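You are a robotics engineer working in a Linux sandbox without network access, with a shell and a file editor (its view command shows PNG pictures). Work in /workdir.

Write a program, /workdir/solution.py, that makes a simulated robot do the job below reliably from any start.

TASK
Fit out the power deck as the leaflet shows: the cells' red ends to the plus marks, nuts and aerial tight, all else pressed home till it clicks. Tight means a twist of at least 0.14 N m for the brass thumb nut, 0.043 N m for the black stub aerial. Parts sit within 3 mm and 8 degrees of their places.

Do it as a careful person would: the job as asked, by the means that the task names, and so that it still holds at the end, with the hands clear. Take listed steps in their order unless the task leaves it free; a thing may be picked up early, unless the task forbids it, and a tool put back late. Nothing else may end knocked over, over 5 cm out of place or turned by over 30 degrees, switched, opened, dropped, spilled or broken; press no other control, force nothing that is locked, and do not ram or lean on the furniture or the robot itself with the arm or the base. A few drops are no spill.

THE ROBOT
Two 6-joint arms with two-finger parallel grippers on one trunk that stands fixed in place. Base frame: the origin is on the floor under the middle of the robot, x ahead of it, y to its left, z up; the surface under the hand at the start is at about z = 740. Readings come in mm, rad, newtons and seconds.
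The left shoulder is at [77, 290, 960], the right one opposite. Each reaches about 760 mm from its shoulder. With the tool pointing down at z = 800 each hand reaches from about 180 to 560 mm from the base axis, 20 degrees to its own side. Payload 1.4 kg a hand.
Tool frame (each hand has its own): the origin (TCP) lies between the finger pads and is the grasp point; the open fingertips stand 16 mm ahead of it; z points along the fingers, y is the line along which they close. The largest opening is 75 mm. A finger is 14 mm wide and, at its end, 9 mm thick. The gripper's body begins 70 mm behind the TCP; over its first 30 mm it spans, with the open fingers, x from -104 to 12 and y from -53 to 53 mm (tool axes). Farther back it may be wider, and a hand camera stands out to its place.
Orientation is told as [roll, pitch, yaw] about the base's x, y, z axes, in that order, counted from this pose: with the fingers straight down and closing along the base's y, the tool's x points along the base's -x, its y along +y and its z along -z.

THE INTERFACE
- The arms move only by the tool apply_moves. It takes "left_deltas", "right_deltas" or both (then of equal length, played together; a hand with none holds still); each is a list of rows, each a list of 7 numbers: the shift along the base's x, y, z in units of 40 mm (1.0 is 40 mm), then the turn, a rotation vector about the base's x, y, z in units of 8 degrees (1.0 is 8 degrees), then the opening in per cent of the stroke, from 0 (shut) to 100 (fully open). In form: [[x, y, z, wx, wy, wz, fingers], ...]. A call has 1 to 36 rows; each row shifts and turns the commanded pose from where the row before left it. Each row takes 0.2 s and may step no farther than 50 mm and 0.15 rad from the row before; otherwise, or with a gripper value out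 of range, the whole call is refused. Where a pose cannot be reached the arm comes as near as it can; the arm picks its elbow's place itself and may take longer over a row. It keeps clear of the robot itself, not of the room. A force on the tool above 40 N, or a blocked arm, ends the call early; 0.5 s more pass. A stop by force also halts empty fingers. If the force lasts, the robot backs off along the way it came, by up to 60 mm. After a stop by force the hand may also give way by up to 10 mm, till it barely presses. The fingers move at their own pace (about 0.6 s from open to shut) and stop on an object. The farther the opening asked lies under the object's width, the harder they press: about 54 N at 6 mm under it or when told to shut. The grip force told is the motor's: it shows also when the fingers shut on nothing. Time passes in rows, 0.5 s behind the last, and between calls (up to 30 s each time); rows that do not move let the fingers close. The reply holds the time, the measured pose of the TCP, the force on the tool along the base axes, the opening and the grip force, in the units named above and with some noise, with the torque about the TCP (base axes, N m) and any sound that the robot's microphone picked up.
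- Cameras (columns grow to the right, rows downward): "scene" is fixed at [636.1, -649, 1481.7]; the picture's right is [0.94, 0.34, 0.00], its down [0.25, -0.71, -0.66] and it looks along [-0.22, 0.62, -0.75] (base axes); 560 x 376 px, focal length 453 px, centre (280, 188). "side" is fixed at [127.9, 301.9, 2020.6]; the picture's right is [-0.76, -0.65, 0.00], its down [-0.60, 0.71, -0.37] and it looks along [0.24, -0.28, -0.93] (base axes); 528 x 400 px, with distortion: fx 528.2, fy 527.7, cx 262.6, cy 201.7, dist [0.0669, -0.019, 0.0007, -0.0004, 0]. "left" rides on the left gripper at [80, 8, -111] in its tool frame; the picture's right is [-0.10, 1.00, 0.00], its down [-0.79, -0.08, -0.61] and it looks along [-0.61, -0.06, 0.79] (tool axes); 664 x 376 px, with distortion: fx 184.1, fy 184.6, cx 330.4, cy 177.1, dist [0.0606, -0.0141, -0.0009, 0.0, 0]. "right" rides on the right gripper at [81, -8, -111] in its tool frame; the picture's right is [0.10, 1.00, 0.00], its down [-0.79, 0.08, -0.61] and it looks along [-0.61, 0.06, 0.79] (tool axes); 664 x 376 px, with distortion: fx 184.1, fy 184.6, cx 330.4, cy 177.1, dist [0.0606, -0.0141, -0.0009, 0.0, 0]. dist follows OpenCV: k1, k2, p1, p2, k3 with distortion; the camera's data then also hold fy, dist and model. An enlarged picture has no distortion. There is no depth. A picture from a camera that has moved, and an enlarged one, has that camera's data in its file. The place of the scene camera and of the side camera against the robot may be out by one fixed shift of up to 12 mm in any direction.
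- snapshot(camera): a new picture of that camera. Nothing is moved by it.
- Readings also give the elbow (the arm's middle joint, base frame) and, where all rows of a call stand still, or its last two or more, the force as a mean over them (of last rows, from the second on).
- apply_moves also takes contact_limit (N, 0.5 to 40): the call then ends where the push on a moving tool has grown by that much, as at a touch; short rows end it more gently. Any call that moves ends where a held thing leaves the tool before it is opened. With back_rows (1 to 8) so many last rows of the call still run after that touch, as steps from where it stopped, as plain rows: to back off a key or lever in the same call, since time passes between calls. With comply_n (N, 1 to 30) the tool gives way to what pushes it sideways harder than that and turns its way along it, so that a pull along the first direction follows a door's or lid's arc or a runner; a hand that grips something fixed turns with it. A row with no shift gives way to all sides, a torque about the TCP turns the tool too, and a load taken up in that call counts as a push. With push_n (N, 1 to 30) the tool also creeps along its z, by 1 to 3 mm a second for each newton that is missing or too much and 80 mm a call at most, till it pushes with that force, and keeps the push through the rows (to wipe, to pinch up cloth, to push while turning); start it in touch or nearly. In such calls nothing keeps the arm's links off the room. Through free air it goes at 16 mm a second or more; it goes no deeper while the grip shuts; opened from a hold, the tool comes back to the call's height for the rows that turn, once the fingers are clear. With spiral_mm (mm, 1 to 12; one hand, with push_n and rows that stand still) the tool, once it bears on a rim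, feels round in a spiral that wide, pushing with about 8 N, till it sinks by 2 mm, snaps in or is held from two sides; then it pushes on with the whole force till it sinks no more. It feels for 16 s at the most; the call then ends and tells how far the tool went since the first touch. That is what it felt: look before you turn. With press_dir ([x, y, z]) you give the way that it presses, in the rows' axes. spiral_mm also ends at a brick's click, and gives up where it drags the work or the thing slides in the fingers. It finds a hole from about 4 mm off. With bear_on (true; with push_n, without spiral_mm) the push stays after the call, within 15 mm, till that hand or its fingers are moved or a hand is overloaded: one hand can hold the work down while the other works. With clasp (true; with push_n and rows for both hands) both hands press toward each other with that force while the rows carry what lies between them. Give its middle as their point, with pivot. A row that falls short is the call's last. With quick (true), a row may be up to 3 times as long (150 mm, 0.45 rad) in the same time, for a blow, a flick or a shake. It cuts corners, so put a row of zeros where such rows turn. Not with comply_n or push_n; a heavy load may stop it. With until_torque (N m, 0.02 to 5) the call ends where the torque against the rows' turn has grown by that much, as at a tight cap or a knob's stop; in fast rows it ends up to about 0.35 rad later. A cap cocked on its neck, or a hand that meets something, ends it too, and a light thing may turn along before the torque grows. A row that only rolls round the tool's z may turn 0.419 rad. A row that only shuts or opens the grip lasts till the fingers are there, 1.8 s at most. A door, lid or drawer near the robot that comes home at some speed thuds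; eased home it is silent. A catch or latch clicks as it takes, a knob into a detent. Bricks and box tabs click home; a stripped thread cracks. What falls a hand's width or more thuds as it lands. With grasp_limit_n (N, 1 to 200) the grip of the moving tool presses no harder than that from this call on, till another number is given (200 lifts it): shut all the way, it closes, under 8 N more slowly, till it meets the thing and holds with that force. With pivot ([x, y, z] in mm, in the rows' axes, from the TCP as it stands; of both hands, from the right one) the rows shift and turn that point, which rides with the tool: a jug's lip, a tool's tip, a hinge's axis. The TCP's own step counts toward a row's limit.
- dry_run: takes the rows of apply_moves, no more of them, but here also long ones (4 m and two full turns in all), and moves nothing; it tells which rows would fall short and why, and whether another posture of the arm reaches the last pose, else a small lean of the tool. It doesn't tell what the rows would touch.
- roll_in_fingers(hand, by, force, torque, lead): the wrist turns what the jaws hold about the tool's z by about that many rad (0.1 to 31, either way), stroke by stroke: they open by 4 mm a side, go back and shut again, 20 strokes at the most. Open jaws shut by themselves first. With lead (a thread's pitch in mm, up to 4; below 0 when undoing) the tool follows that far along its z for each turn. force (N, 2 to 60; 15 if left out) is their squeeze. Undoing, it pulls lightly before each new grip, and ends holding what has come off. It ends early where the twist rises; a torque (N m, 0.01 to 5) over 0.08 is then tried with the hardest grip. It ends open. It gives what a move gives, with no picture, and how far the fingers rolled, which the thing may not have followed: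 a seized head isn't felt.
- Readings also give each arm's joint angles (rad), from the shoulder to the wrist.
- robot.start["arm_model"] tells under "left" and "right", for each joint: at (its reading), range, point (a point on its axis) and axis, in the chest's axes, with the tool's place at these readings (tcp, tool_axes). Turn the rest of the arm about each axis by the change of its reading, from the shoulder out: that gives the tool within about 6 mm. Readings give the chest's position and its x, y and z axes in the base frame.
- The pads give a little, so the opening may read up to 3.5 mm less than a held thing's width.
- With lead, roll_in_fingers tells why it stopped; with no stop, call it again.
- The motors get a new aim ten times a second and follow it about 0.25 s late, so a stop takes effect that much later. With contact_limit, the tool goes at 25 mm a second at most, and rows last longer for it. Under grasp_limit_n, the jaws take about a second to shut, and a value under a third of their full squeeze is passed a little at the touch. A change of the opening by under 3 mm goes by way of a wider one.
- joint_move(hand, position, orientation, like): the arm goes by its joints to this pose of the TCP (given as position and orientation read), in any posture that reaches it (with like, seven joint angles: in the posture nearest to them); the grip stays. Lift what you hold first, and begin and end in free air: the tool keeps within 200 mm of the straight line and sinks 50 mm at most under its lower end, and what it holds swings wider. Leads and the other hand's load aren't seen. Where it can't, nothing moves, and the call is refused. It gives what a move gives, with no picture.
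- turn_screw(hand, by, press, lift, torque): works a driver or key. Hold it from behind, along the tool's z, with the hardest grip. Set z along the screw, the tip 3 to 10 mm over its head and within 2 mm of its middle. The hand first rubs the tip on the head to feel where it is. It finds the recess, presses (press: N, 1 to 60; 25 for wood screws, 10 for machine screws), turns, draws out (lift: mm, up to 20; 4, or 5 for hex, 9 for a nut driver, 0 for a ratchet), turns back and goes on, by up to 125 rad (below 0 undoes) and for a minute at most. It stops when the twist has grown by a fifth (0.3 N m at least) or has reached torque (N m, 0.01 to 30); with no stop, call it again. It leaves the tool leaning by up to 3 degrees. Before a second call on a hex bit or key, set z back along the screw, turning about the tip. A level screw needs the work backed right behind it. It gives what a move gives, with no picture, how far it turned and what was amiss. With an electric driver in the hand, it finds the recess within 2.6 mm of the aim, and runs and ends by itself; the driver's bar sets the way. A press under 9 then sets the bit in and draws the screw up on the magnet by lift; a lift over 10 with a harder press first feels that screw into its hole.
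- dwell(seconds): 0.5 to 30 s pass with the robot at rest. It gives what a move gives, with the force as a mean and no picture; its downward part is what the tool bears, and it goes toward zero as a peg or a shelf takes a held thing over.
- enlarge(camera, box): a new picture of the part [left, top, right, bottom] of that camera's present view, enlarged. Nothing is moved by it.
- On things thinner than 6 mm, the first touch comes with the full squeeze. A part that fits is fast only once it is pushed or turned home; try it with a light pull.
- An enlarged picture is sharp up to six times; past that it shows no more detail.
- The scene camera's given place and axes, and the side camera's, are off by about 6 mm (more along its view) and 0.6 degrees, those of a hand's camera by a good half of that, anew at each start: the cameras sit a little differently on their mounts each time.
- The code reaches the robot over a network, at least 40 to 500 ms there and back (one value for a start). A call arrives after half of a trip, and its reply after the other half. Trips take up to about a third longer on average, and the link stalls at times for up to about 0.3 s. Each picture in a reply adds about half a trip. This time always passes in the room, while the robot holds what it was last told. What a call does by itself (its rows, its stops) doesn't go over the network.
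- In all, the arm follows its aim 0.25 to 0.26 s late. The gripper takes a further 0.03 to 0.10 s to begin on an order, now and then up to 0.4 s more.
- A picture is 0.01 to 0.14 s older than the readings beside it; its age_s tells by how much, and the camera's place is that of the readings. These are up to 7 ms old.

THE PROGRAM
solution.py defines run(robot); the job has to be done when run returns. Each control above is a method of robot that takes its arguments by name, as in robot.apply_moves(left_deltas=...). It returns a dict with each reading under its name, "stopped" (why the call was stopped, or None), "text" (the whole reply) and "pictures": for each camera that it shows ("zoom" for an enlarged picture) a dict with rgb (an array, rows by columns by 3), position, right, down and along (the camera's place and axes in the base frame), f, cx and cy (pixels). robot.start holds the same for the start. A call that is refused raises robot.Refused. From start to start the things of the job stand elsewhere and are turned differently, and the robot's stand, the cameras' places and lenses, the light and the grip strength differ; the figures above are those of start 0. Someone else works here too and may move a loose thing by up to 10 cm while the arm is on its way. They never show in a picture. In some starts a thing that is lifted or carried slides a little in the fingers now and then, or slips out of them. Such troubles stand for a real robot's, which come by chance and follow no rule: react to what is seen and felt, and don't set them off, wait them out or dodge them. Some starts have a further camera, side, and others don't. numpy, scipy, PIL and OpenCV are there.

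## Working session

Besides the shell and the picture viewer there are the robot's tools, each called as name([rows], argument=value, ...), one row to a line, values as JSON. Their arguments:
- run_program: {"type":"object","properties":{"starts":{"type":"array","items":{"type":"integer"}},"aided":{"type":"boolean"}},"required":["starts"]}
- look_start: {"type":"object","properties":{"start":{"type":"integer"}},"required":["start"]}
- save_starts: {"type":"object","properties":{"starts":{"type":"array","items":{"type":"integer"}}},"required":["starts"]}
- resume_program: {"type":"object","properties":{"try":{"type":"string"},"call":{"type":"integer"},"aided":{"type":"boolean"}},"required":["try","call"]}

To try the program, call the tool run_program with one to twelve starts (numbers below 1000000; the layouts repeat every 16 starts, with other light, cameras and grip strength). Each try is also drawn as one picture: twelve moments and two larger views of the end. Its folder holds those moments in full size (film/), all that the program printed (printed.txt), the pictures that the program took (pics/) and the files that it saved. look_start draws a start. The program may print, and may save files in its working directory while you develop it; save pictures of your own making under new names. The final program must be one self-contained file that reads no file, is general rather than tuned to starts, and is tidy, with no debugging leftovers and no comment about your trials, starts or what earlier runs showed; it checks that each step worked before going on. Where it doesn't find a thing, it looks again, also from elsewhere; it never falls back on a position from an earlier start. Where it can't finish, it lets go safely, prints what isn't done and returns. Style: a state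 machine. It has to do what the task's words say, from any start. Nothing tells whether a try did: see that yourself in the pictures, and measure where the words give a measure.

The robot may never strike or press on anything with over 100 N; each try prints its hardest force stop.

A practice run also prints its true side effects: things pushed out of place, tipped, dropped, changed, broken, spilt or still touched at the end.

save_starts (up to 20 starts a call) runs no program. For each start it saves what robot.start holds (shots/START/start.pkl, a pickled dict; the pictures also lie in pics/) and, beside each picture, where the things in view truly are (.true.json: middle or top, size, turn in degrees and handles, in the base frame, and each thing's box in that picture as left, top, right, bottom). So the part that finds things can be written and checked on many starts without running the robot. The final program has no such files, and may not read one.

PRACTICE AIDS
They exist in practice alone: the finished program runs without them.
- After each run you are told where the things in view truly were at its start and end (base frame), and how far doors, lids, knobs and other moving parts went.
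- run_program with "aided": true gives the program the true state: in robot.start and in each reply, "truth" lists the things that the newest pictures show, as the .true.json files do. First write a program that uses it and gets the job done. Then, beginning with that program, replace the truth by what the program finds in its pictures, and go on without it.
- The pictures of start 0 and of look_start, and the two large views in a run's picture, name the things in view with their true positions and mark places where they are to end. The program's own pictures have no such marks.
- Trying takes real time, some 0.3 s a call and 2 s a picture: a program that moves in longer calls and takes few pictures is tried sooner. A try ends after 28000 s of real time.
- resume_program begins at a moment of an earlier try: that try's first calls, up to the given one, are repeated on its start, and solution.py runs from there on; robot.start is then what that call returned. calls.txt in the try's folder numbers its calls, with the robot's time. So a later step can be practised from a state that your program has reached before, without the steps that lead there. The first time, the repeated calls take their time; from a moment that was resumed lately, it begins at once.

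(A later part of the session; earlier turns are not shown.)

run_program(starts=[64,65,66,67,68,69,70,72,73,76,77,78], aided=true)

```text
start 64: the program ran to its end; ended at 1777 s after 709 calls; force stops 0; side effects: none; picture: runs/018_start64/film.png
truly, at the start (base frame, mm): green main board middle [574.0, 109.0, 755.0], turned -115.0 degrees; brass thumb nut middle [280.0, 40.0, 749.0], turned 147.0 degrees; brass thumb nut middle [630.0, -28.0, 749.0], turned -55.0 degrees; teal round cell middle [340.0, 194.0, 749.0], turned -130.0 degrees; teal round cell middle [302.0, 99.0, 749.0], turned 29.0 degrees; orange cell clamp middle [425.0, -345.0, 745.0], turned -14.0 degrees; finned motor driver middle [478.0, -135.0, 750.0], turned 5.0 degrees; finned motor driver middle [474.0, -82.0, 750.0], turned 122.0 degrees; green charger module middle [400.0, -246.0, 748.0], turned -98.0 degrees; red fuse middle [289.0, -14.0, 743.0], turned 155.0 degrees; blue fuse middle [360.0, -195.0, 745.0], turned 90.0 degrees; black relay middle [551.0, -357.0, 752.0], turned -170.0 degrees; grey radio receiver middle [454.0, 120.0, 750.0], turned 119.0 degrees; black stub aerial middle [625.0, -290.0, 771.0], turned 174.0 degrees; yellow arming link middle [283.0, -142.0, 756.0], turned -74.0 degrees; cream power deck middle [380.0, -60.0, 761.0], turned -90.0 degrees
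truly, at the end (base frame, mm): green main board middle [399.0, -105.0, 762.0], turned -91.0 degrees; brass thumb nut middle [380.0, -54.0, 768.0], turned 130.0 degrees; brass thumb nut middle [380.0, -158.0, 768.0], turned -47.0 degrees; teal round cell middle [340.0, 194.0, 749.0], turned -130.0 degrees; teal round cell middle [302.0, 99.0, 749.0], turned 29.0 degrees; orange cell clamp middle [425.0, -345.0, 745.0], turned -14.0 degrees; finned motor driver middle [478.0, -135.0, 750.0], turned 5.0 degrees; finned motor driver middle [474.0, -82.0, 750.0], turned 122.0 degrees; green charger module middle [400.0, -246.0, 748.0], turned -98.0 degrees; red fuse middle [289.0, -14.0, 743.0], turned 155.0 degrees; blue fuse middle [360.0, -195.0, 745.0], turned 90.0 degrees; black relay middle [551.0, -357.0, 752.0], turned -170.0 degrees; grey radio receiver middle [347.0, -89.0, 761.0], turned -89.0 degrees; black stub aerial middle [347.0, -98.0, 796.0], turned -60.0 degrees; yellow arming link middle [347.0, -134.0, 766.0], turned -91.0 degrees; black mudguard middle [325.0, -455.0, 750.0], turned -88.0 degrees
skip: many tries
skip: the arm fell short

start 65: the program ran to its end; ended at 1166 s after 583 calls; force stops 0; side effects: none; picture: runs/018_start65/film.png
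truly, at the start (base frame, mm): green main board middle [544.0, 176.0, 755.0], turned -102.0 degrees; brass thumb nut middle [454.0, 242.0, 749.0], turned 72.0 degrees; brass thumb nut middle [465.0, 160.0, 749.0], turned -178.0 degrees; teal round cell middle [500.0, -106.0, 749.0], turned -164.0 degrees; teal round cell middle [569.0, 36.0, 757.0], turned -97.0 degrees; orange cell clamp middle [467.0, -219.0, 745.0], turned -65.0 degrees; finned motor driver middle [353.0, -177.0, 750.0], turned 135.0 degrees; finned motor driver middle [306.0, -110.0, 750.0], turned 84.0 degrees; green charger module middle [519.0, -278.0, 748.0], turned -169.0 degrees; red fuse middle [276.0, -68.0, 743.0], turned 78.0 degrees; blue fuse middle [555.0, -230.0, 743.0], turned 15.0 degrees; black relay middle [286.0, 23.0, 752.0], turned 64.0 degrees; grey radio receiver middle [284.0, 132.0, 750.0], turned 62.0 degrees; black stub aerial middle [596.0, -137.0, 771.0], turned 145.0 degrees; yellow arming link middle [586.0, -91.0, 756.0], turned 125.0 degrees; pickup rear right wheel middle [352.0, -494.0, 766.0], turned to 0.0 degrees (shut 0.0, open 360.0)
truly, at the end (base frame, mm): green main board middle [398.0, -7.0, 762.0], turned -90.0 degrees; brass thumb nut middle [454.0, 242.0, 749.0], turned 72.0 degrees; brass thumb nut middle [465.0, 160.0, 749.0], turned -178.0 degrees; teal round cell middle [500.0, -106.0, 749.0], turned -164.0 degrees; teal round cell middle [569.0, 36.0, 757.0], turned -97.0 degrees; orange cell clamp middle [380.0, 128.0, 778.0], turned -90.0 degrees; finned motor driver middle [412.0, 7.0, 769.0], turned 90.0 degrees; finned motor driver middle [412.0, 37.0, 769.0], turned 90.0 degrees; green charger module middle [412.0, -33.0, 767.0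], turned -90.0 degrees; red fuse middle [276.0, -68.0, 743.0], turned 78.0 degrees; blue fuse middle [555.0, -230.0, 743.0], turned 15.0 degrees; black relay middle [286.0, 23.0, 752.0], turned 64.0 degrees; grey radio receiver middle [284.0, 132.0, 750.0], turned 62.0 degrees; black stub aerial middle [596.0, -137.0, 771.0], turned 145.0 degrees; yellow arming link middle [586.0, -91.0, 756.0], turned 125.0 degrees; black mudguard middle [325.0, -355.0, 750.0], turned -88.0 degrees
truly, parts that move: pickup rear right wheel turns from 0 (shut) to 360 (open) degrees: 0 at the start, 0 to 0 on the way, 0 at the end; pickup rear left wheel turns from 0 (shut) to 360 (open) degrees: 0 at the start, 0 to 0 on the way, 0 at the end
skip: the arm fell short
skip: the arm fell short
skip: the arm fell short
skip: the arm fell short

start 66: the program ran to its end; ended at 2863 s after 924 calls; force stops 0; side effects: none; picture: runs/018_start66/film.png
truly, at the start (base frame, mm): green main board middle [553.0, 235.0, 755.0], turned -94.0 degrees; brass thumb nut middle [289.0, 199.0, 749.0], turned -152.0 degrees; brass thumb nut middle [412.0, 217.0, 749.0], turned 126.0 degrees; teal round cell middle [487.0, -123.0, 749.0], turned -58.0 degrees; teal round cell middle [486.0, 179.0, 749.0], turned -102.0 degrees; orange cell clamp middle [697.0, -243.0, 745.0], turned 129.0 degrees; finned motor driver middle [264.0, -29.0, 750.0], turned -113.0 degrees; finned motor driver middle [471.0, 43.0, 750.0], turned -75.0 degrees; green charger module middle [282.0, -96.0, 748.0], turned 91.0 degrees; red fuse middle [344.0, 269.0, 743.0], turned -82.0 degrees; blue fuse middle [391.0, -113.0, 743.0], turned -26.0 degrees; black relay middle [283.0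, 34.0, 752.0], turned 180.0 degrees; grey radio receiver middle [395.0, 274.0, 750.0], turned 104.0 degrees; black stub aerial middle [591.0, -83.0, 771.0], turned 148.0 degrees; yellow arming link middle [389.0, -209.0, 756.0], turned -55.0 degrees; black mudguard middle [325.0, -355.0, 750.0], turned -88.0 degrees
truly, at the end (base frame, mm): green main board middle [400.0, -6.0, 762.0], turned -90.0 degrees; brass thumb nut middle [380.0, -58.0, 773.0], turned 125.0 degrees; brass thumb nut middle [380.0, 46.0, 768.0], turned 140.0 degrees; teal round cell middle [487.0, -123.0, 749.0], turned -58.0 degrees; teal round cell middle [486.0, 179.0, 749.0], turned -102.0 degrees; orange cell clamp middle [697.0, -243.0, 745.0], turned 129.0 degrees; finned motor driver middle [264.0, -29.0, 750.0], turned -113.0 degrees; finned motor driver middle [471.0, 43.0, 750.0], turned -75.0 degrees; green charger module middle [282.0, -96.0, 748.0], turned 91.0 degrees; red fuse middle [344.0, 269.0, 743.0], turned -82.0 degrees; blue fuse middle [391.0, -113.0, 743.0], turned -26.0 degrees; black relay middle [283.0, 34.0, 752.0], turned 180.0 degrees; grey radio receiver middle [341.0, 7.0, 759.0], turned -51.0 degrees; black stub aerial middle [347.0, 0.0, 795.0], turned 109.0 degrees; yellow arming link middle [280.0, 140.0, 756.0], turned -32.0 degrees; pickup rear right wheel middle [352.0, -494.0, 766.0], turned to 0.0 degrees (shut 0.0, open 360.0)
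truly, parts that move: pickup rear right wheel turns from 0 (shut) to 360 (open) degrees: 0 at the start, 0 to 0 on the way, 0 at the end
skip: the thumb nut would not go home
skip: many tries
skip: the aerial would not go home

start 67: the program ran to its end; ended at 1349 s after 620 calls; force stops 0; side effects: none; picture: runs/018_start67/film.png
truly, at the start (base frame, mm): green main board middle [505.0, 181.0, 755.0], turned -86.0 degrees; brass thumb nut middle [218.0, 82.0, 749.0], turned 26.0 degrees; brass thumb nut middle [567.0, 0.0, 749.0], turned -50.0 degrees; teal round cell middle [251.0, 202.0, 749.0], turned 69.0 degrees; teal round cell middle [343.0, 189.0, 749.0], turned 100.0 degrees; orange cell clamp middle [568.0, -310.0, 745.0], turned -58.0 degrees; finned motor driver middle [531.0, -181.0, 750.0], turned -93.0 degrees; finned motor driver middle [463.0, -328.0, 750.0], turned 107.0 degrees; green charger module middle [343.0, -208.0, 748.0], turned -140.0 degrees; red fuse middle [275.0, -260.0, 743.0], turned -60.0 degrees; blue fuse middle [443.0, -172.0, 743.0], turned -101.0 degrees; black relay middle [428.0, 84.0, 752.0], turned 143.0 degrees; grey radio receiver middle [408.0, 177.0, 750.0], turned -106.0 degrees; black stub aerial middle [595.0, -117.0, 771.0], turned -169.0 degrees; yellow arming link middle [423.0, -10.0, 756.0], turned -72.0 degrees; black mudguard middle [275.0, -405.0, 750.0], turned -88.0 degrees
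truly, at the end (base frame, mm): green main board middle [349.0, -57.0, 762.0], turned -90.0 degrees; brass thumb nut middle [218.0, 82.0, 749.0], turned 26.0 degrees; brass thumb nut middle [567.0, 0.0, 749.0], turned -50.0 degrees; teal round cell middle [251.0, 202.0, 749.0], turned 69.0 degrees; teal round cell middle [343.0, 189.0, 749.0], turned 100.0 degrees; orange cell clamp middle [330.0, 77.0, 778.0], turned -90.0 degrees; finned motor driver middle [363.0, -13.0, 769.0], turned -90.0 degrees; finned motor driver middle [363.0, -43.0, 769.0], turned 90.0 degrees; green charger module middle [363.0, -84.0, 767.0], turned -89.0 degrees; red fuse middle [333.0, -32.0, 770.0], turned 90.0 degrees; blue fuse middle [315.0, -257.0, 743.0], turned -111.0 degrees; black relay middle [333.0, -79.0, 772.0], turned -90.0 degrees; grey radio receiver middle [408.0, 177.0, 750.0], turned -106.0 degrees; black stub aerial middle [595.0, -117.0, 771.0], turned -169.0 degrees; yellow arming link middle [423.0, -10.0, 756.0], turned -72.0 degrees; black mudguard middle [275.0, -405.0, 750.0], turned -88.0 degrees
truly, parts that move: pickup rear left wheel turns from 0 (shut) to 360 (open) degrees: 0 at the start, 0 to 0 on the way, 0 at the end; pickup rear right wheel turns from 0 (shut) to 360 (open) degrees: 0 at the start, 0 to 0 on the way, 0 at the end
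skip: many tries

start 68: the program ran to its end; ended at 1549 s after 657 calls; force stops 1, the hardest at 42 N; side effects: none; picture: runs/018_start68/film.png
truly, at the start (base frame, mm): green main board middle [484.0, 146.0, 755.0], turned -95.0 degrees; brass thumb nut middle [310.0, 152.0, 749.0], turned -113.0 degrees; brass thumb nut middle [397.0, 208.0, 749.0], turned -12.0 degrees; teal round cell middle [564.0, -22.0, 749.0], turned 90.0 degrees; teal round cell middle [577.0, 214.0, 749.0], turned 121.0 degrees; orange cell clamp middle [430.0, -310.0, 745.0], turned -82.0 degrees; finned motor driver middle [218.0, -23.0, 750.0], turned -17.0 degrees; finned motor driver middle [467.0, -209.0, 750.0], turned -37.0 degrees; green charger module middle [388.0, -194.0, 748.0], turned -147.0 degrees; red fuse middle [422.0, -44.0, 743.0], turned -12.0 degrees; blue fuse middle [590.0, -301.0, 743.0], turned -144.0 degrees; black relay middle [245.0, -204.0, 752.0], turned -175.0 degrees; grey radio receiver middle [420.0, 94.0, 750.0], turned 91.0 degrees; black stub aerial middle [589.0, -186.0, 771.0], turned 164.0 degrees; yellow arming link middle [430.0, -107.0, 756.0], turned 41.0 degrees; black mudguard middle [275.0, -405.0, 750.0], turned -88.0 degrees
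truly, at the end (base frame, mm): green main board middle [350.0, -56.0, 762.0], turned -90.0 degrees; brass thumb nut middle [310.0, 152.0, 749.0], turned -113.0 degrees; brass thumb nut middle [397.0, 208.0, 749.0], turned -12.0 degrees; teal round cell middle [564.0, -22.0, 749.0], turned 90.0 degrees; teal round cell middle [577.0, 214.0, 749.0], turned 121.0 degrees; orange cell clamp middle [334.0, 49.0, 759.0], turned 88.0 degrees; finned motor driver middle [364.0, -12.0, 769.0], turned -90.0 degrees; finned motor driver middle [364.0, -42.0, 769.0], turned -90.0 degrees; green charger module middle [364.0, -82.0, 768.0], turned -90.0 degrees; red fuse middle [402.0, 130.0, 743.0], turned -139.0 degrees; blue fuse middle [249.0, 105.0, 743.0], turned 167.0 degrees; black relay middle [333.0, -78.0, 771.0], turned -90.0 degrees; grey radio receiver middle [420.0, 94.0, 750.0], turned 91.0 degrees; black stub aerial middle [589.0, -186.0, 771.0], turned 164.0 degrees; yellow arming link middle [430.0, -107.0, 756.0], turned 41.0 degrees; black mudguard middle [275.0, -405.0, 750.0], turned -88.0 degrees
skip: many tries
skip: many tries

start 69: the program ran to its end; ended at 1352 s after 477 calls; force stops 7, the hardest at 47 N; side effects: none; picture: runs/018_start69/film.png
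truly, at the start (base frame, mm): green main board middle [591.0, 189.0, 755.0], turned -103.0 degrees; brass thumb nut middle [394.0, 212.0, 749.0], turned -27.0 degrees; brass thumb nut middle [645.0, 38.0, 749.0], turned -102.0 degrees; teal round cell middle [474.0, -123.0, 749.0], turned -96.0 degrees; teal round cell middle [290.0, 59.0, 749.0], turned -76.0 degrees; orange cell clamp middle [404.0, -213.0, 745.0], turned 166.0 degrees; finned motor driver middle [466.0, -26.0, 750.0], turned 167.0 degrees; finned motor driver middle [610.0, -224.0, 750.0], turned -137.0 degrees; green charger module middle [316.0, -124.0, 748.0], turned -4.0 degrees; red fuse middle [544.0, -259.0, 743.0], turned -61.0 degrees; blue fuse middle [496.0, 145.0, 743.0], turned -130.0 degrees; black relay middle [289.0, 123.0, 752.0], turned 117.0 degrees; grey radio receiver middle [346.0, 273.0, 750.0], turned 32.0 degrees; black stub aerial middle [561.0, -152.0, 771.0], turned 161.0 degrees; yellow arming link middle [652.0, -56.0, 756.0], turned -117.0 degrees; cream power deck middle [380.0, 40.0, 761.0], turned -90.0 degrees
truly, at the end (base frame, mm): green main board middle [409.0, -78.0, 774.0], turned -9.0 degrees; brass thumb nut middle [355.0, -89.0, 781.0], turned -31.0 degrees; brass thumb nut middle [363.0, -127.0, 765.0], turned -172.0 degrees; teal round cell middle [474.0, -125.0, 749.0], turned -95.0 degrees; teal round cell middle [290.0, 56.0, 749.0], turned -74.0 degrees; orange cell clamp middle [404.0, -213.0, 745.0], turned 166.0 degrees; finned motor driver middle [463.0, -36.0, 750.0], turned 168.0 degrees; finned motor driver middle [610.0, -224.0, 750.0], turned -137.0 degrees; green charger module middle [315.0, -138.0, 748.0], turned -17.0 degrees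; red fuse middle [544.0, -259.0, 743.0], turned -61.0 degrees; blue fuse middle [496.0, 145.0, 743.0], turned -130.0 degrees; black relay middle [289.0, 123.0, 752.0], turned 117.0 degrees; grey radio receiver middle [349.0, 10.0, 754.0], turned -89.0 degrees; black stub aerial middle [561.0, -152.0, 771.0], turned 161.0 degrees; yellow arming link middle [652.0, -56.0, 756.0], turned -117.0 degrees; pickup rear right wheel middle [352.0, -494.0, 766.0], turned to 0.0 degrees (shut 0.0, open 360.0)
truly, parts that move: pickup rear right wheel turns from 0 (shut) to 360 (open) degrees: 0 at the start, 0 to 0 on the way, 0 at the end; pickup rear left wheel turns from 0 (shut) to 360 (open) degrees: 0 at the start, 0 to 0 on the way, 0 at the end
skip: many tries
skip: many tries

start 70: the program ran to its end; ended at 1663 s after 579 calls; force stops 0; side effects: none; picture: runs/018_start70/film.png
truly, at the start (base frame, mm): green main board middle [494.0, 68.0, 755.0], turned -87.0 degrees; brass thumb nut middle [265.0, 121.0, 749.0], turned 46.0 degrees; brass thumb nut middle [419.0, 95.0, 749.0], turned -55.0 degrees; teal round cell middle [232.0, 45.0, 749.0], turned 72.0 degrees; teal round cell middle [301.0, 55.0, 749.0], turned 55.0 degrees; orange cell clamp middle [520.0, -382.0, 745.0], turned -114.0 degrees; finned motor driver middle [281.0, -433.0, 750.0], turned -177.0 degrees; finned motor driver middle [416.0, -118.0, 750.0], turned -148.0 degrees; green charger module middle [496.0, -271.0, 748.0], turned -25.0 degrees; red fuse middle [593.0, -170.0, 743.0], turned -29.0 degrees; blue fuse middle [237.0, -94.0, 743.0], turned -137.0 degrees; black relay middle [223.0, -228.0, 752.0], turned 78.0 degrees; grey radio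 receiver middle [371.0, 88.0, 750.0], turned 110.0 degrees; black stub aerial middle [505.0, -324.0, 771.0], turned 143.0 degrees; yellow arming link middle [431.0, -239.0, 756.0], turned -174.0 degrees; cream power deck middle [330.0, -110.0, 761.0], turned -90.0 degrees
truly, at the end (base frame, mm): green main board middle [349.0, -156.0, 762.0], turned -90.0 degrees; brass thumb nut middle [330.0, -208.0, 768.0], turned -99.0 degrees; brass thumb nut middle [330.0, -104.0, 768.0], turned 135.0 degrees; teal round cell middle [232.0, 45.0, 749.0], turned 72.0 degrees; teal round cell middle [301.0, 55.0, 749.0], turned 55.0 degrees; orange cell clamp middle [520.0, -382.0, 745.0], turned -114.0 degrees; finned motor driver middle [281.0, -433.0, 750.0], turned -177.0 degrees; finned motor driver middle [416.0, -118.0, 750.0], turned -148.0 degrees; green charger module middle [496.0, -271.0, 748.0], turned -25.0 degrees; red fuse middle [593.0, -170.0, 743.0], turned -29.0 degrees; blue fuse middle [237.0, -94.0, 743.0], turned -137.0 degrees; black relay middle [223.0, -228.0, 752.0], turned 78.0 degrees; grey radio receiver middle [297.0, -140.0, 760.0], turned -89.0 degrees; black stub aerial middle [289.0, -99.0, 762.0], turned -39.0 degrees; yellow arming link middle [297.0, -184.0, 766.0], turned -90.0 degrees; black mudguard middle [275.0, -505.0, 750.0], turned -88.0 degrees

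start 72: the program ran to its end; ended at 1322 s after 563 calls; force stops 0; side effects: none; picture: runs/018_start72/film.png
truly, at the start (base frame, mm): green main board middle [486.0, 244.0, 755.0], turned -93.0 degrees; brass thumb nut middle [574.0, 181.0, 749.0], turned -65.0 degrees; brass thumb nut middle [384.0, 241.0, 749.0], turned -169.0 degrees; teal round cell middle [286.0, 48.0, 749.0], turned 77.0 degrees; teal round cell middle [514.0, -71.0, 749.0], turned -67.0 degrees; orange cell clamp middle [529.0, -261.0, 745.0], turned 79.0 degrees; finned motor driver middle [529.0, -171.0, 750.0], turned 112.0 degrees; finned motor driver middle [338.0, -157.0, 750.0], turned -96.0 degrees; green charger module middle [490.0, 142.0, 748.0], turned -45.0 degrees; red fuse middle [310.0, 244.0, 743.0], turned -137.0 degrees; blue fuse middle [285.0, -17.0, 743.0], turned -158.0 degrees; black relay middle [382.0, -212.0, 752.0], turned 91.0 degrees; grey radio receiver middle [626.0, 75.0, 750.0], turned -93.0 degrees; black stub aerial middle [448.0, -215.0, 771.0], turned -170.0 degrees; yellow arming link middle [461.0, -122.0, 756.0], turned 86.0 degrees; pickup rear right wheel middle [352.0, -494.0, 766.0], turned to 0.0 degrees (shut 0.0, open 360.0)
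truly, at the end (base frame, mm): green main board middle [399.0, -7.0, 762.0], turned -91.0 degrees; brass thumb nut middle [574.0, 181.0, 749.0], turned -65.0 degrees; brass thumb nut middle [384.0, 241.0, 749.0], turned -169.0 degrees; teal round cell middle [286.0, 48.0, 749.0], turned 77.0 degrees; teal round cell middle [514.0, -71.0, 749.0], turned -67.0 degrees; orange cell clamp middle [380.0, 128.0, 778.0], turned 90.0 degrees; finned motor driver middle [448.0, -174.0, 750.0], turned 112.0 degrees; finned motor driver middle [413.0, 7.0, 769.0], turned -90.0 degrees; green charger module middle [413.0, -34.0, 767.0], turned -91.0 degrees; red fuse middle [285.0, 146.0, 743.0], turned 152.0 degrees; blue fuse middle [495.0, 174.0, 743.0], turned 123.0 degrees; black relay middle [382.0, -29.0, 771.0], turned 89.0 degrees; grey radio receiver middle [626.0, 75.0, 750.0], turned -93.0 degrees; black stub aerial middle [448.0, -215.0, 771.0], turned -170.0 degrees; yellow arming link middle [461.0, -122.0, 756.0], turned 86.0 degrees; pickup rear right wheel middle [352.0, -494.0, 766.0], turned to 0.0 degrees (shut 0.0, open 360.0)
truly, parts that move: pickup rear right wheel turns from 0 (shut) to 360 (open) degrees: 0 at the start, 0 to 0 on the way, 0 at the end
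skip: not found
skip: not found
skip: many tries

start 73: the program ran to its end; ended at 1286 s after 532 calls; force stops 0; side effects: pd usb on the floor; picture: runs/018_start73/film.png
truly, at the start (base frame, mm): green main board middle [597.0, 48.0, 755.0], turned -100.0 degrees; brass thumb nut middle [474.0, -140.0, 749.0], turned 84.0 degrees; brass thumb nut middle [289.0, -116.0, 749.0], turned 176.0 degrees; teal round cell middle [613.0, -240.0, 749.0], turned 163.0 degrees; teal round cell middle [497.0, -263.0, 749.0], turned -166.0 degrees; orange cell clamp middle [618.0, -380.0, 745.0], turned 175.0 degrees; finned motor driver middle [350.0, -331.0, 750.0], turned -83.0 degrees; finned motor driver middle [286.0, -220.0, 750.0], turned -59.0 degrees; green charger module middle [635.0, -169.0, 748.0], turned 24.0 degrees; red fuse middle [525.0, -426.0, 743.0], turned 139.0 degrees; blue fuse middle [369.0, 105.0, 743.0], turned 83.0 degrees; black relay middle [468.0, -191.0, 752.0], turned -33.0 degrees; grey radio receiver middle [457.0, 124.0, 750.0], turned -69.0 degrees; black stub aerial middle [531.0, -319.0, 771.0], turned 156.0 degrees; yellow arming link middle [275.0, -293.0, 756.0], turned 107.0 degrees; cream power deck middle [380.0, -110.0, 761.0], turned -90.0 degrees
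truly, at the end (base frame, mm): green main board middle [399.0, -157.0, 762.0], turned -90.0 degrees; brass thumb nut middle [474.0, -140.0, 749.0], turned 84.0 degrees; brass thumb nut middle [289.0, -116.0, 749.0], turned 176.0 degrees; teal round cell middle [613.0, -240.0, 749.0], turned 163.0 degrees; teal round cell middle [497.0, -263.0, 749.0], turned -166.0 degrees; orange cell clamp middle [380.0, -22.0, 778.0], turned 90.0 degrees; finned motor driver middle [413.0, -143.0, 769.0], turned -90.0 degrees; finned motor driver middle [413.0, -113.0, 769.0], turned -90.0 degrees; green charger module middle [-821.0, -225.0, 8.0], turned 72.0 degrees; red fuse middle [525.0, -426.0, 743.0], turned 139.0 degrees; blue fuse middle [491.0, 9.0, 743.0], turned -62.0 degrees; black relay middle [468.0, -191.0, 752.0], turned -33.0 degrees; grey radio receiver middle [457.0, 124.0, 750.0], turned -69.0 degrees; black stub aerial middle [531.0, -319.0, 771.0], turned 156.0 degrees; yellow arming link middle [275.0, -293.0, 756.0], turned 107.0 degrees; board rest middle [598.0, 48.0, 745.0], turned -100.0 degrees
truly, parts that move: pickup rear right wheel turns from 0 (shut) to 360 (open) degrees: 0 at the start, 0 to 0 on the way, 0 at the end; pickup rear left wheel turns from 0 (shut) to 360 (open) degrees: 0 at the start, 0 to 0 on the way, 0 at the end
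skip: not found
skip: not found
skip: the arm fell short
skip: the arm fell short
skip: the arm fell short

start 76: the program ran to its end; ended at 1536 s after 605 calls; force stops 0; side effects: none; picture: runs/018_start76/film.png
truly, at the start (base frame, mm): green main board middle [346.0, 536.0, 755.0], turned -35.0 degrees; brass thumb nut middle [227.0, 423.0, 749.0], turned -40.0 degrees; brass thumb nut middle [362.0, 421.0, 749.0], turned 17.0 degrees; teal round cell middle [679.0, 172.0, 749.0], turned 157.0 degrees; teal round cell middle [518.0, 431.0, 749.0], turned -62.0 degrees; orange cell clamp middle [521.0, 243.0, 745.0], turned -6.0 degrees; finned motor driver middle [509.0, 104.0, 750.0], turned 30.0 degrees; finned motor driver middle [431.0, 110.0, 750.0], turned 2.0 degrees; green charger module middle [397.0, 65.0, 748.0], turned -108.0 degrees; red fuse middle [221.0, 364.0, 743.0], turned 121.0 degrees; blue fuse middle [480.0, 408.0, 743.0], turned 31.0 degrees; black relay middle [658.0, 301.0, 752.0], turned -48.0 degrees; grey radio receiver middle [234.0, 227.0, 750.0], turned 47.0 degrees; black stub aerial middle [577.0, 378.0, 771.0], turned -140.0 degrees; yellow arming link middle [609.0, 126.0, 756.0], turned -21.0 degrees; cream power deck middle [346.0, 262.0, 761.0], turned -45.0 degrees
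truly, at the end (base frame, mm): green main board middle [392.0, 243.0, 762.0], turned -45.0 degrees; brass thumb nut middle [416.0, 192.0, 768.0], turned -83.0 degrees; brass thumb nut middle [342.0, 266.0, 768.0], turned -115.0 degrees; teal round cell middle [679.0, 172.0, 749.0], turned 157.0 degrees; teal round cell middle [518.0, 431.0, 749.0], turned -62.0 degrees; orange cell clamp middle [521.0, 243.0, 745.0], turned -6.0 degrees; finned motor driver middle [509.0, 104.0, 750.0], turned 30.0 degrees; finned motor driver middle [431.0, 110.0, 750.0], turned 2.0 degrees; green charger module middle [397.0, 65.0, 748.0], turned -108.0 degrees; red fuse middle [221.0, 364.0, 743.0], turned 121.0 degrees; blue fuse middle [480.0, 408.0, 743.0], turned 31.0 degrees; black relay middle [658.0, 301.0, 752.0], turned -48.0 degrees; grey radio receiver middle [344.0, 218.0, 761.0], turned -45.0 degrees; black stub aerial middle [351.0, 211.0, 796.0], turned -43.0 degrees; yellow arming link middle [375.0, 186.0, 766.0], turned -44.0 degrees; board rest middle [346.0, 536.0, 745.0], turned -35.0 degrees
skip: the arm fell short

start 77: the program ran to its end; ended at 1601 s after 675 calls; force stops 0; side effects: none; picture: runs/018_start77/film.png
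truly, at the start (base frame, mm): green main board middle [556.0, 197.0, 755.0], turned -90.0 degrees; brass thumb nut middle [462.0, 45.0, 749.0], turned -105.0 degrees; brass thumb nut middle [459.0, 277.0, 749.0], turned -142.0 degrees; teal round cell middle [603.0, -107.0, 749.0], turned 82.0 degrees; teal round cell middle [485.0, -133.0, 749.0], turned -102.0 degrees; orange cell clamp middle [527.0, -217.0, 745.0], turned -88.0 degrees; finned motor driver middle [406.0, -268.0, 750.0], turned 26.0 degrees; finned motor driver middle [320.0, -243.0, 750.0], turned 149.0 degrees; green charger module middle [369.0, -139.0, 748.0], turned 9.0 degrees; red fuse middle [354.0, 289.0, 743.0], turned -163.0 degrees; blue fuse middle [584.0, 306.0, 743.0], turned 152.0 degrees; black relay middle [399.0, -204.0, 752.0], turned -167.0 degrees; grey radio receiver middle [450.0, 196.0, 750.0], turned -61.0 degrees; black stub aerial middle [521.0, -70.0, 771.0], turned 144.0 degrees; yellow arming link middle [280.0, -45.0, 756.0], turned -126.0 degrees; pickup rear right wheel middle [352.0, -494.0, 766.0], turned to 0.0 degrees (shut 0.0, open 360.0)
truly, at the end (base frame, mm): green main board middle [399.0, -6.0, 762.0], turned -90.0 degrees; brass thumb nut middle [498.0, 138.0, 749.0], turned -103.0 degrees; brass thumb nut middle [459.0, 277.0, 749.0], turned -142.0 degrees; teal round cell middle [397.0, 106.0, 763.0], turned -90.0 degrees; teal round cell middle [363.0, 106.0, 763.0], turned -90.0 degrees; orange cell clamp middle [380.0, 128.0, 778.0], turned -90.0 degrees; finned motor driver middle [406.0, -268.0, 750.0], turned 26.0 degrees; finned motor driver middle [320.0, -243.0, 750.0], turned 149.0 degrees; green charger module middle [369.0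, -139.0, 748.0], turned 9.0 degrees; red fuse middle [383.0, 20.0, 770.0], turned 90.0 degrees; blue fuse middle [31.0, 168.0, 49.0], turned -122.0 degrees; black relay middle [399.0, -204.0, 752.0], turned -167.0 degrees; grey radio receiver middle [347.0, 10.0, 760.0], turned -90.0 degrees; black stub aerial middle [521.0, -70.0, 771.0], turned 144.0 degrees; yellow arming link middle [280.0, -45.0, 756.0], turned -126.0 degrees; pickup rear right wheel middle [352.0, -494.0, 766.0], turned to 0.0 degrees (shut 0.0, open 360.0)
truly, parts that move: pickup rear right wheel turns from 0 (shut) to 360 (open) degrees: 0 at the start, 0 to 0 on the way, 0 at the end
skip: many tries

start 78: the program ran to its end; ended at 1306 s after 514 calls; force stops 0; side effects: none; picture: runs/018_start78/film.png
truly, at the start (base frame, mm): green main board middle [527.0, 151.0, 755.0], turned -101.0 degrees; brass thumb nut middle [342.0, 290.0, 749.0], turned -79.0 degrees; brass thumb nut middle [647.0, 239.0, 749.0], turned 72.0 degrees; teal round cell middle [366.0, -216.0, 749.0], turned -142.0 degrees; teal round cell middle [499.0, -58.0, 757.0], turned 74.0 degrees; orange cell clamp middle [583.0, 20.0, 745.0], turned -18.0 degrees; finned motor driver middle [643.0, -13.0, 750.0], turned 105.0 degrees; finned motor driver middle [471.0, -159.0, 750.0], turned -129.0 degrees; green charger module middle [294.0, -82.0, 748.0], turned -48.0 degrees; red fuse middle [590.0, 286.0, 743.0], turned 92.0 degrees; blue fuse middle [358.0, 233.0, 743.0], turned -18.0 degrees; black relay middle [557.0, -110.0, 752.0], turned -85.0 degrees; grey radio receiver middle [302.0, 188.0, 750.0], turned 70.0 degrees; black stub aerial middle [441.0, -256.0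, 771.0], turned -175.0 degrees; yellow arming link middle [290.0, -231.0, 756.0], turned -153.0 degrees; pickup rear right wheel middle [352.0, -494.0, 766.0], turned to 0.0 degrees (shut 0.0, open 360.0)
truly, at the end (base frame, mm): green main board middle [399.0, -6.0, 762.0], turned -90.0 degrees; brass thumb nut middle [342.0, 290.0, 749.0], turned -79.0 degrees; brass thumb nut middle [647.0, 239.0, 749.0], turned 72.0 degrees; teal round cell middle [366.0, -216.0, 749.0], turned -142.0 degrees; teal round cell middle [499.0, -58.0, 757.0], turned 74.0 degrees; orange cell clamp middle [381.0, 131.0, 781.0], turned -90.0 degrees; finned motor driver middle [413.0, 38.0, 769.0], turned -90.0 degrees; finned motor driver middle [413.0, 8.0, 769.0], turned -90.0 degrees; green charger module middle [413.0, -32.0, 767.0], turned -90.0 degrees; red fuse middle [590.0, 286.0, 743.0], turned 92.0 degrees; blue fuse middle [493.0, 134.0, 750.0], turned -98.0 degrees; black relay middle [557.0, -110.0, 752.0], turned -85.0 degrees; grey radio receiver middle [302.0, 188.0, 750.0], turned 70.0 degrees; black stub aerial middle [441.0, -256.0, 771.0], turned -175.0 degrees; yellow arming link middle [290.0, -231.0, 756.0], turned -153.0 degrees; orange bonnet middle [575.0, -340.0, 755.0], turned -87.0 degrees
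truly, parts that move: pickup rear right wheel turns from 0 (shut) to 360 (open) degrees: 0 at the start, 0 to 0 on the way, 0 at the end
skip: not found
skip: many tries
skip: the arm fell short
skip: the arm fell short
```

```bash
cd /workdir; for r in 65 73 78; do echo "--- $r"; grep -E "variant|plan|result|TROUBLE|GIVE|said|Trace" runs/018_start$r/dbg.txt | sed -E 's/ +/ /g; s/ spare.*//' | cut -c1-130 | head -70; done
```

```text
--- 65
0 variant 1 /workdir/runs/018_start65 5 50
101 plan board left tilt 0.0 cost 0.49 seat (46, 19, 8)
130 result board 0.64 [ 0.39 0.05 -0.18] [-0.42 0.02 -0.19] True
133 plan clamp right tilt 15.0 cost 0.66 seat (-88, 0, 23.6)
155 said snap
160 result clamp 0.96 [-0.04 -0.09 0.21] [-0.2 0.15 -0.11] True
162 plan charger right tilt 0.0 cost 0.5 seat [72. 33. 9.7]
181 said snap
186 result charger 0.92 [0.39 0.1 0.87] [0.36 0.52 0.41] True
188 plan driver left tilt 0.0 cost 0.04 seat [ 2. 33. 9.7]
209 said snap
219 result driver 0.82 [ 0.01 -0.22 0.29] [0.43 0.42 0.3 ] False
241 result driver 0.79 [-0.04 -0.48 0.22] [0.57 0.59 0.38] False
264 result driver 0.82 [ 0.06 -0.38 0.03] [0.4 0.45 0.4 ] False
267 plan driver right tilt 0.0 cost 0.07 seat [32. 33. 9.7]
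279 replan tilt 6.31 cost 0.1 [32. 33. 9.7]
288 said snap
296 result driver 0.78 [ 0.08 -0.35 0.28] [-0.1 0.57 0.1 ] True
387 TROUBLE Blocked('the arm fell short')
389 TROUBLE Blocked('the arm fell short')
392 TROUBLE Blocked('the arm fell short')
395 TROUBLE Blocked('the arm fell short')
397 TROUBLE Blocked('the arm fell short')
399 TROUBLE Blocked('the arm fell short')
401 TROUBLE Blocked('the arm fell short')
403 TROUBLE Blocked('the arm fell short')
405 TROUBLE Blocked('the arm fell short')
407 TROUBLE Blocked('the arm fell short')
409 TROUBLE Blocked('the arm fell short')
411 TROUBLE Blocked('the arm fell short')
413 TROUBLE Blocked('the arm fell short')
415 TROUBLE Blocked('the arm fell short')
417 TROUBLE Blocked('the arm fell short')
419 TROUBLE Blocked('the arm fell short')
421 TROUBLE Blocked('the arm fell short')
423 TROUBLE Blocked('the arm fell short')
425 TROUBLE Blocked('the arm fell short')
427 TROUBLE Blocked('the arm fell short')
429 TROUBLE Blocked('the arm fell short')
431 TROUBLE Blocked('the arm fell short')
433 TROUBLE Blocked('the arm fell short')
435 TROUBLE Blocked('the arm fell short')
437 TROUBLE Blocked('the arm fell short')
439 TROUBLE Blocked('the arm fell short')
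439 GIVE UP the arm fell short
440 TROUBLE Blocked('the arm fell short')
442 TROUBLE Blocked('the arm fell short')
444 TROUBLE Blocked('the arm fell short')
446 TROUBLE Blocked('the arm fell short')
448 TROUBLE Blocked('the arm fell short')
450 TROUBLE Blocked('the arm fell short')
452 TROUBLE Blocked('the arm fell short')
454 TROUBLE Blocked('the arm fell short')
456 TROUBLE Blocked('the arm fell short')
458 TROUBLE Blocked('the arm fell short')
460 TROUBLE Blocked('the arm fell short')
462 TROUBLE Blocked('the arm fell short')
464 TROUBLE Blocked('the arm fell short')
466 TROUBLE Blocked('the arm fell short')
468 TROUBLE Blocked('the arm fell short')
470 TROUBLE Blocked('the arm fell short')
472 TROUBLE Blocked('the arm fell short')
474 TROUBLE Blocked('the arm fell short')
476 TROUBLE Blocked('the arm fell short')
478 TROUBLE Blocked('the arm fell short')
480 TROUBLE Blocked('the arm fell short')
482 TROUBLE Blocked('the arm fell short')
484 TROUBLE Blocked('the arm fell short')
486 TROUBLE Blocked('the arm fell short')
488 TROUBLE Blocked('the arm fell short')
--- 73
0 variant 9 /workdir/runs/018_start73 8 50
60 plan board left tilt 30.0 cost 3.16 seat (46, 19, 8)
87 result board 0.58 [0.9 1.25 1.61] [-0.17 0.07 -0.29] True
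90 plan clamp right tilt 0.0 cost 1.69 seat (-88, 0, 23.6)
113 said snap
119 result clamp 0.99 [-0.03 0. -0.29] [-0.1 -0.01 -0.13] True
121 plan charger right tilt 30.0 cost 4.3 seat None
228 said stopped in row 14 (right hand): the held thing left the tool; the commanded pose is now th thud, thud
228 TROUBLE Dropped('a part slipped out of the fingers')
228 GIVE UP not found
230 plan driver right tilt 0.0 cost 0.04 seat [ 2. 33. 9.7]
252 said snap
259 result driver 0.88 [ 0.07 -0.33 0.35] [-0.15 0.82 -0.1 ] True
311 plan driver right tilt 0.0 cost 0.07 seat [32. 33. 9.7]
330 said snap
336 result driver 0.83 [ 0.11 -0.23 0.49] [-0.28 0.31 -0.1 ] True
361 plan blue fuse right tilt 97.5 cost 6.44 seat None
430 TROUBLE Blocked('the arm fell short')
431 GIVE UP not found
432 TROUBLE Blocked('the arm fell short')
433 TROUBLE Blocked('the arm fell short')
434 TROUBLE Blocked('the arm fell short')
435 TROUBLE Blocked('the arm fell short')
436 TROUBLE Blocked('the arm fell short')
437 TROUBLE Blocked('the arm fell short')
438 TROUBLE Blocked('the arm fell short')
439 TROUBLE Blocked('the arm fell short')
440 TROUBLE Blocked('the arm fell short')
441 TROUBLE Blocked('the arm fell short')
442 TROUBLE Blocked('the arm fell short')
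443 TROUBLE Blocked('the arm fell short')
444 TROUBLE Blocked('the arm fell short')
445 TROUBLE Blocked('the arm fell short')
446 TROUBLE Blocked('the arm fell short')
447 TROUBLE Blocked('the arm fell short')
448 TROUBLE Blocked('the arm fell short')
450 TROUBLE Blocked('the arm fell short')
451 TROUBLE Blocked('the arm fell short')
453 TROUBLE Blocked('the arm fell short')
455 TROUBLE Blocked('the arm fell short')
457 TROUBLE Blocked('the arm fell short')
459 TROUBLE Blocked('the arm fell short')
461 TROUBLE Blocked('the arm fell short')
463 TROUBLE Blocked('the arm fell short')
465 TROUBLE Blocked('the arm fell short')
465 GIVE UP the arm fell short
466 TROUBLE Blocked('the arm fell short')
467 TROUBLE Blocked('the arm fell short')
468 TROUBLE Blocked('the arm fell short')
469 TROUBLE Blocked('the arm fell short')
470 TROUBLE Blocked('the arm fell short')
471 TROUBLE Blocked('the arm fell short')
472 TROUBLE Blocked('the arm fell short')
473 TROUBLE Blocked('the arm fell short')
474 TROUBLE Blocked('the arm fell short')
475 TROUBLE Blocked('the arm fell short')
476 TROUBLE Blocked('the arm fell short')
477 TROUBLE Blocked('the arm fell short')
478 TROUBLE Blocked('the arm fell short')
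479 TROUBLE Blocked('the arm fell short')
480 TROUBLE Blocked('the arm fell short')
481 TROUBLE Blocked('the arm fell short')
482 TROUBLE Blocked('the arm fell short')
483 TROUBLE Blocked('the arm fell short')
484 TROUBLE Blocked('the arm fell short')
485 TROUBLE Blocked('the arm fell short')
486 TROUBLE Blocked('the arm fell short')
487 TROUBLE Blocked('the arm fell short')
488 TROUBLE Blocked('the arm fell short')
489 TROUBLE Blocked('the arm fell short')
--- 78
0 variant 14 /workdir/runs/018_start78 12 56
73 plan board left tilt 0.0 cost 0.49 seat (46, 19, 8)
108 result board 0.67 [ 0.33 0.36 -0.07] [-0.16 0.11 -0.17] True
110 plan clamp right tilt 37.5 cost 2.79 seat (-88, 0, 23.6)
138 said snap
144 result clamp 0.86 [ 0.02 -0.38 0.23] [ 0.74 -0.19 0.22] True
146 plan charger right tilt 0.0 cost 0.5 seat [72. 33. 9.7]
165 said snap
171 result charger 0.78 [ 0.11 -0.38 0.14] [ 0.22 0.18 -0.2 ] True
173 plan driver right tilt 41.25 cost 3.43 seat None
195 plan driver left tilt 0.0 cost 0.04 seat [ 2. 33. 9.7]
218 said snap
227 result driver 0.79 [0.08 0.2 1.73] [ 0.18 -3.45 -0.19] True
234 plan driver right tilt 22.5 cost 3.54 seat None
244 plan driver right tilt 0.0 cost 0.1 seat [32. 33. 9.7]
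266 said snap
272 result driver 0.81 [ 0.1 -0.42 0.19] [-0.41 0.68 -0.27] True
275 plan blue fuse left tilt 67.5 cost 5.87 seat [42. 3. 9.7]
302 replan tilt 49.59 cost 2.43 [42. 3. 9.7]
307 said pop
313 replan tilt 4.66 cost 0.91 [42. 3. 9.7]
315 replan tilt 21.63 cost 0.11 [42. 3. 9.7]
323 replan tilt 0.07 cost 0.0 [42. 3. 9.7]
325 replan tilt 18.06 cost 0.11 [42. 3. 9.7]
334 replan tilt 0.12 cost 0.0 [42. 3. 9.7]
336 replan tilt 2.87 cost 6.0 None
451 TROUBLE Blocked('the arm fell short')
451 GIVE UP not found
452 TROUBLE Blocked('the arm fell short')
454 no plan red fuse [573.08 308.09 742.89 -1.23 1.19 1.23]
456 no plan red fuse [572.35 307.37 742.86 -1.23 1.19 1.23]
458 no plan red fuse [572.94 308.14 742.87 -1.23 1.19 1.23]
460 GIVE UP many tries
462 TROUBLE Blocked('the arm fell short')
463 TROUBLE Blocked('the arm fell short')
464 TROUBLE Blocked('the arm fell short')
465 TROUBLE Blocked('the arm fell short')
466 TROUBLE Blocked('the arm fell short')
467 TROUBLE Blocked('the arm fell short')
468 TROUBLE Blocked('the arm fell short')
469 TROUBLE Blocked('the arm fell short')
470 TROUBLE Blocked('the arm fell short')
471 TROUBLE Blocked('the arm fell short')
472 TROUBLE Blocked('the arm fell short')
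473 TROUBLE Blocked('the arm fell short')
474 TROUBLE Blocked('the arm fell short')
475 TROUBLE Blocked('the arm fell short')
476 TROUBLE Blocked('the arm fell short')
477 TROUBLE Blocked('the arm fell short')
478 TROUBLE Blocked('the arm fell short')
479 TROUBLE Blocked('the arm fell short')
480 TROUBLE Blocked('the arm fell short')
481 TROUBLE Blocked('the arm fell short')
482 TROUBLE Blocked('the arm fell short')
483 TROUBLE Blocked('the arm fell short')
484 TROUBLE Blocked('the arm fell short')
485 TROUBLE Blocked('the arm fell short')
486 TROUBLE Blocked('the arm fell short')
487 TROUBLE Blocked('the arm fell short')
487 GIVE UP the arm fell short
489 TROUBLE Blocked('the arm fell short')
490 TROUBLE Blocked('the arm fell short')
491 TROUBLE Blocked('the arm fell short')
492 TROUBLE Blocked('the arm fell short')
493 TROUBLE Blocked('the arm fell short')
494 TROUBLE Blocked('the arm fell short')
495 TROUBLE Blocked('the arm fell short')
496 TROUBLE Blocked('the arm fell short')
497 TROUBLE Blocked('the arm fell short')
498 TROUBLE Blocked('the arm fell short')
```

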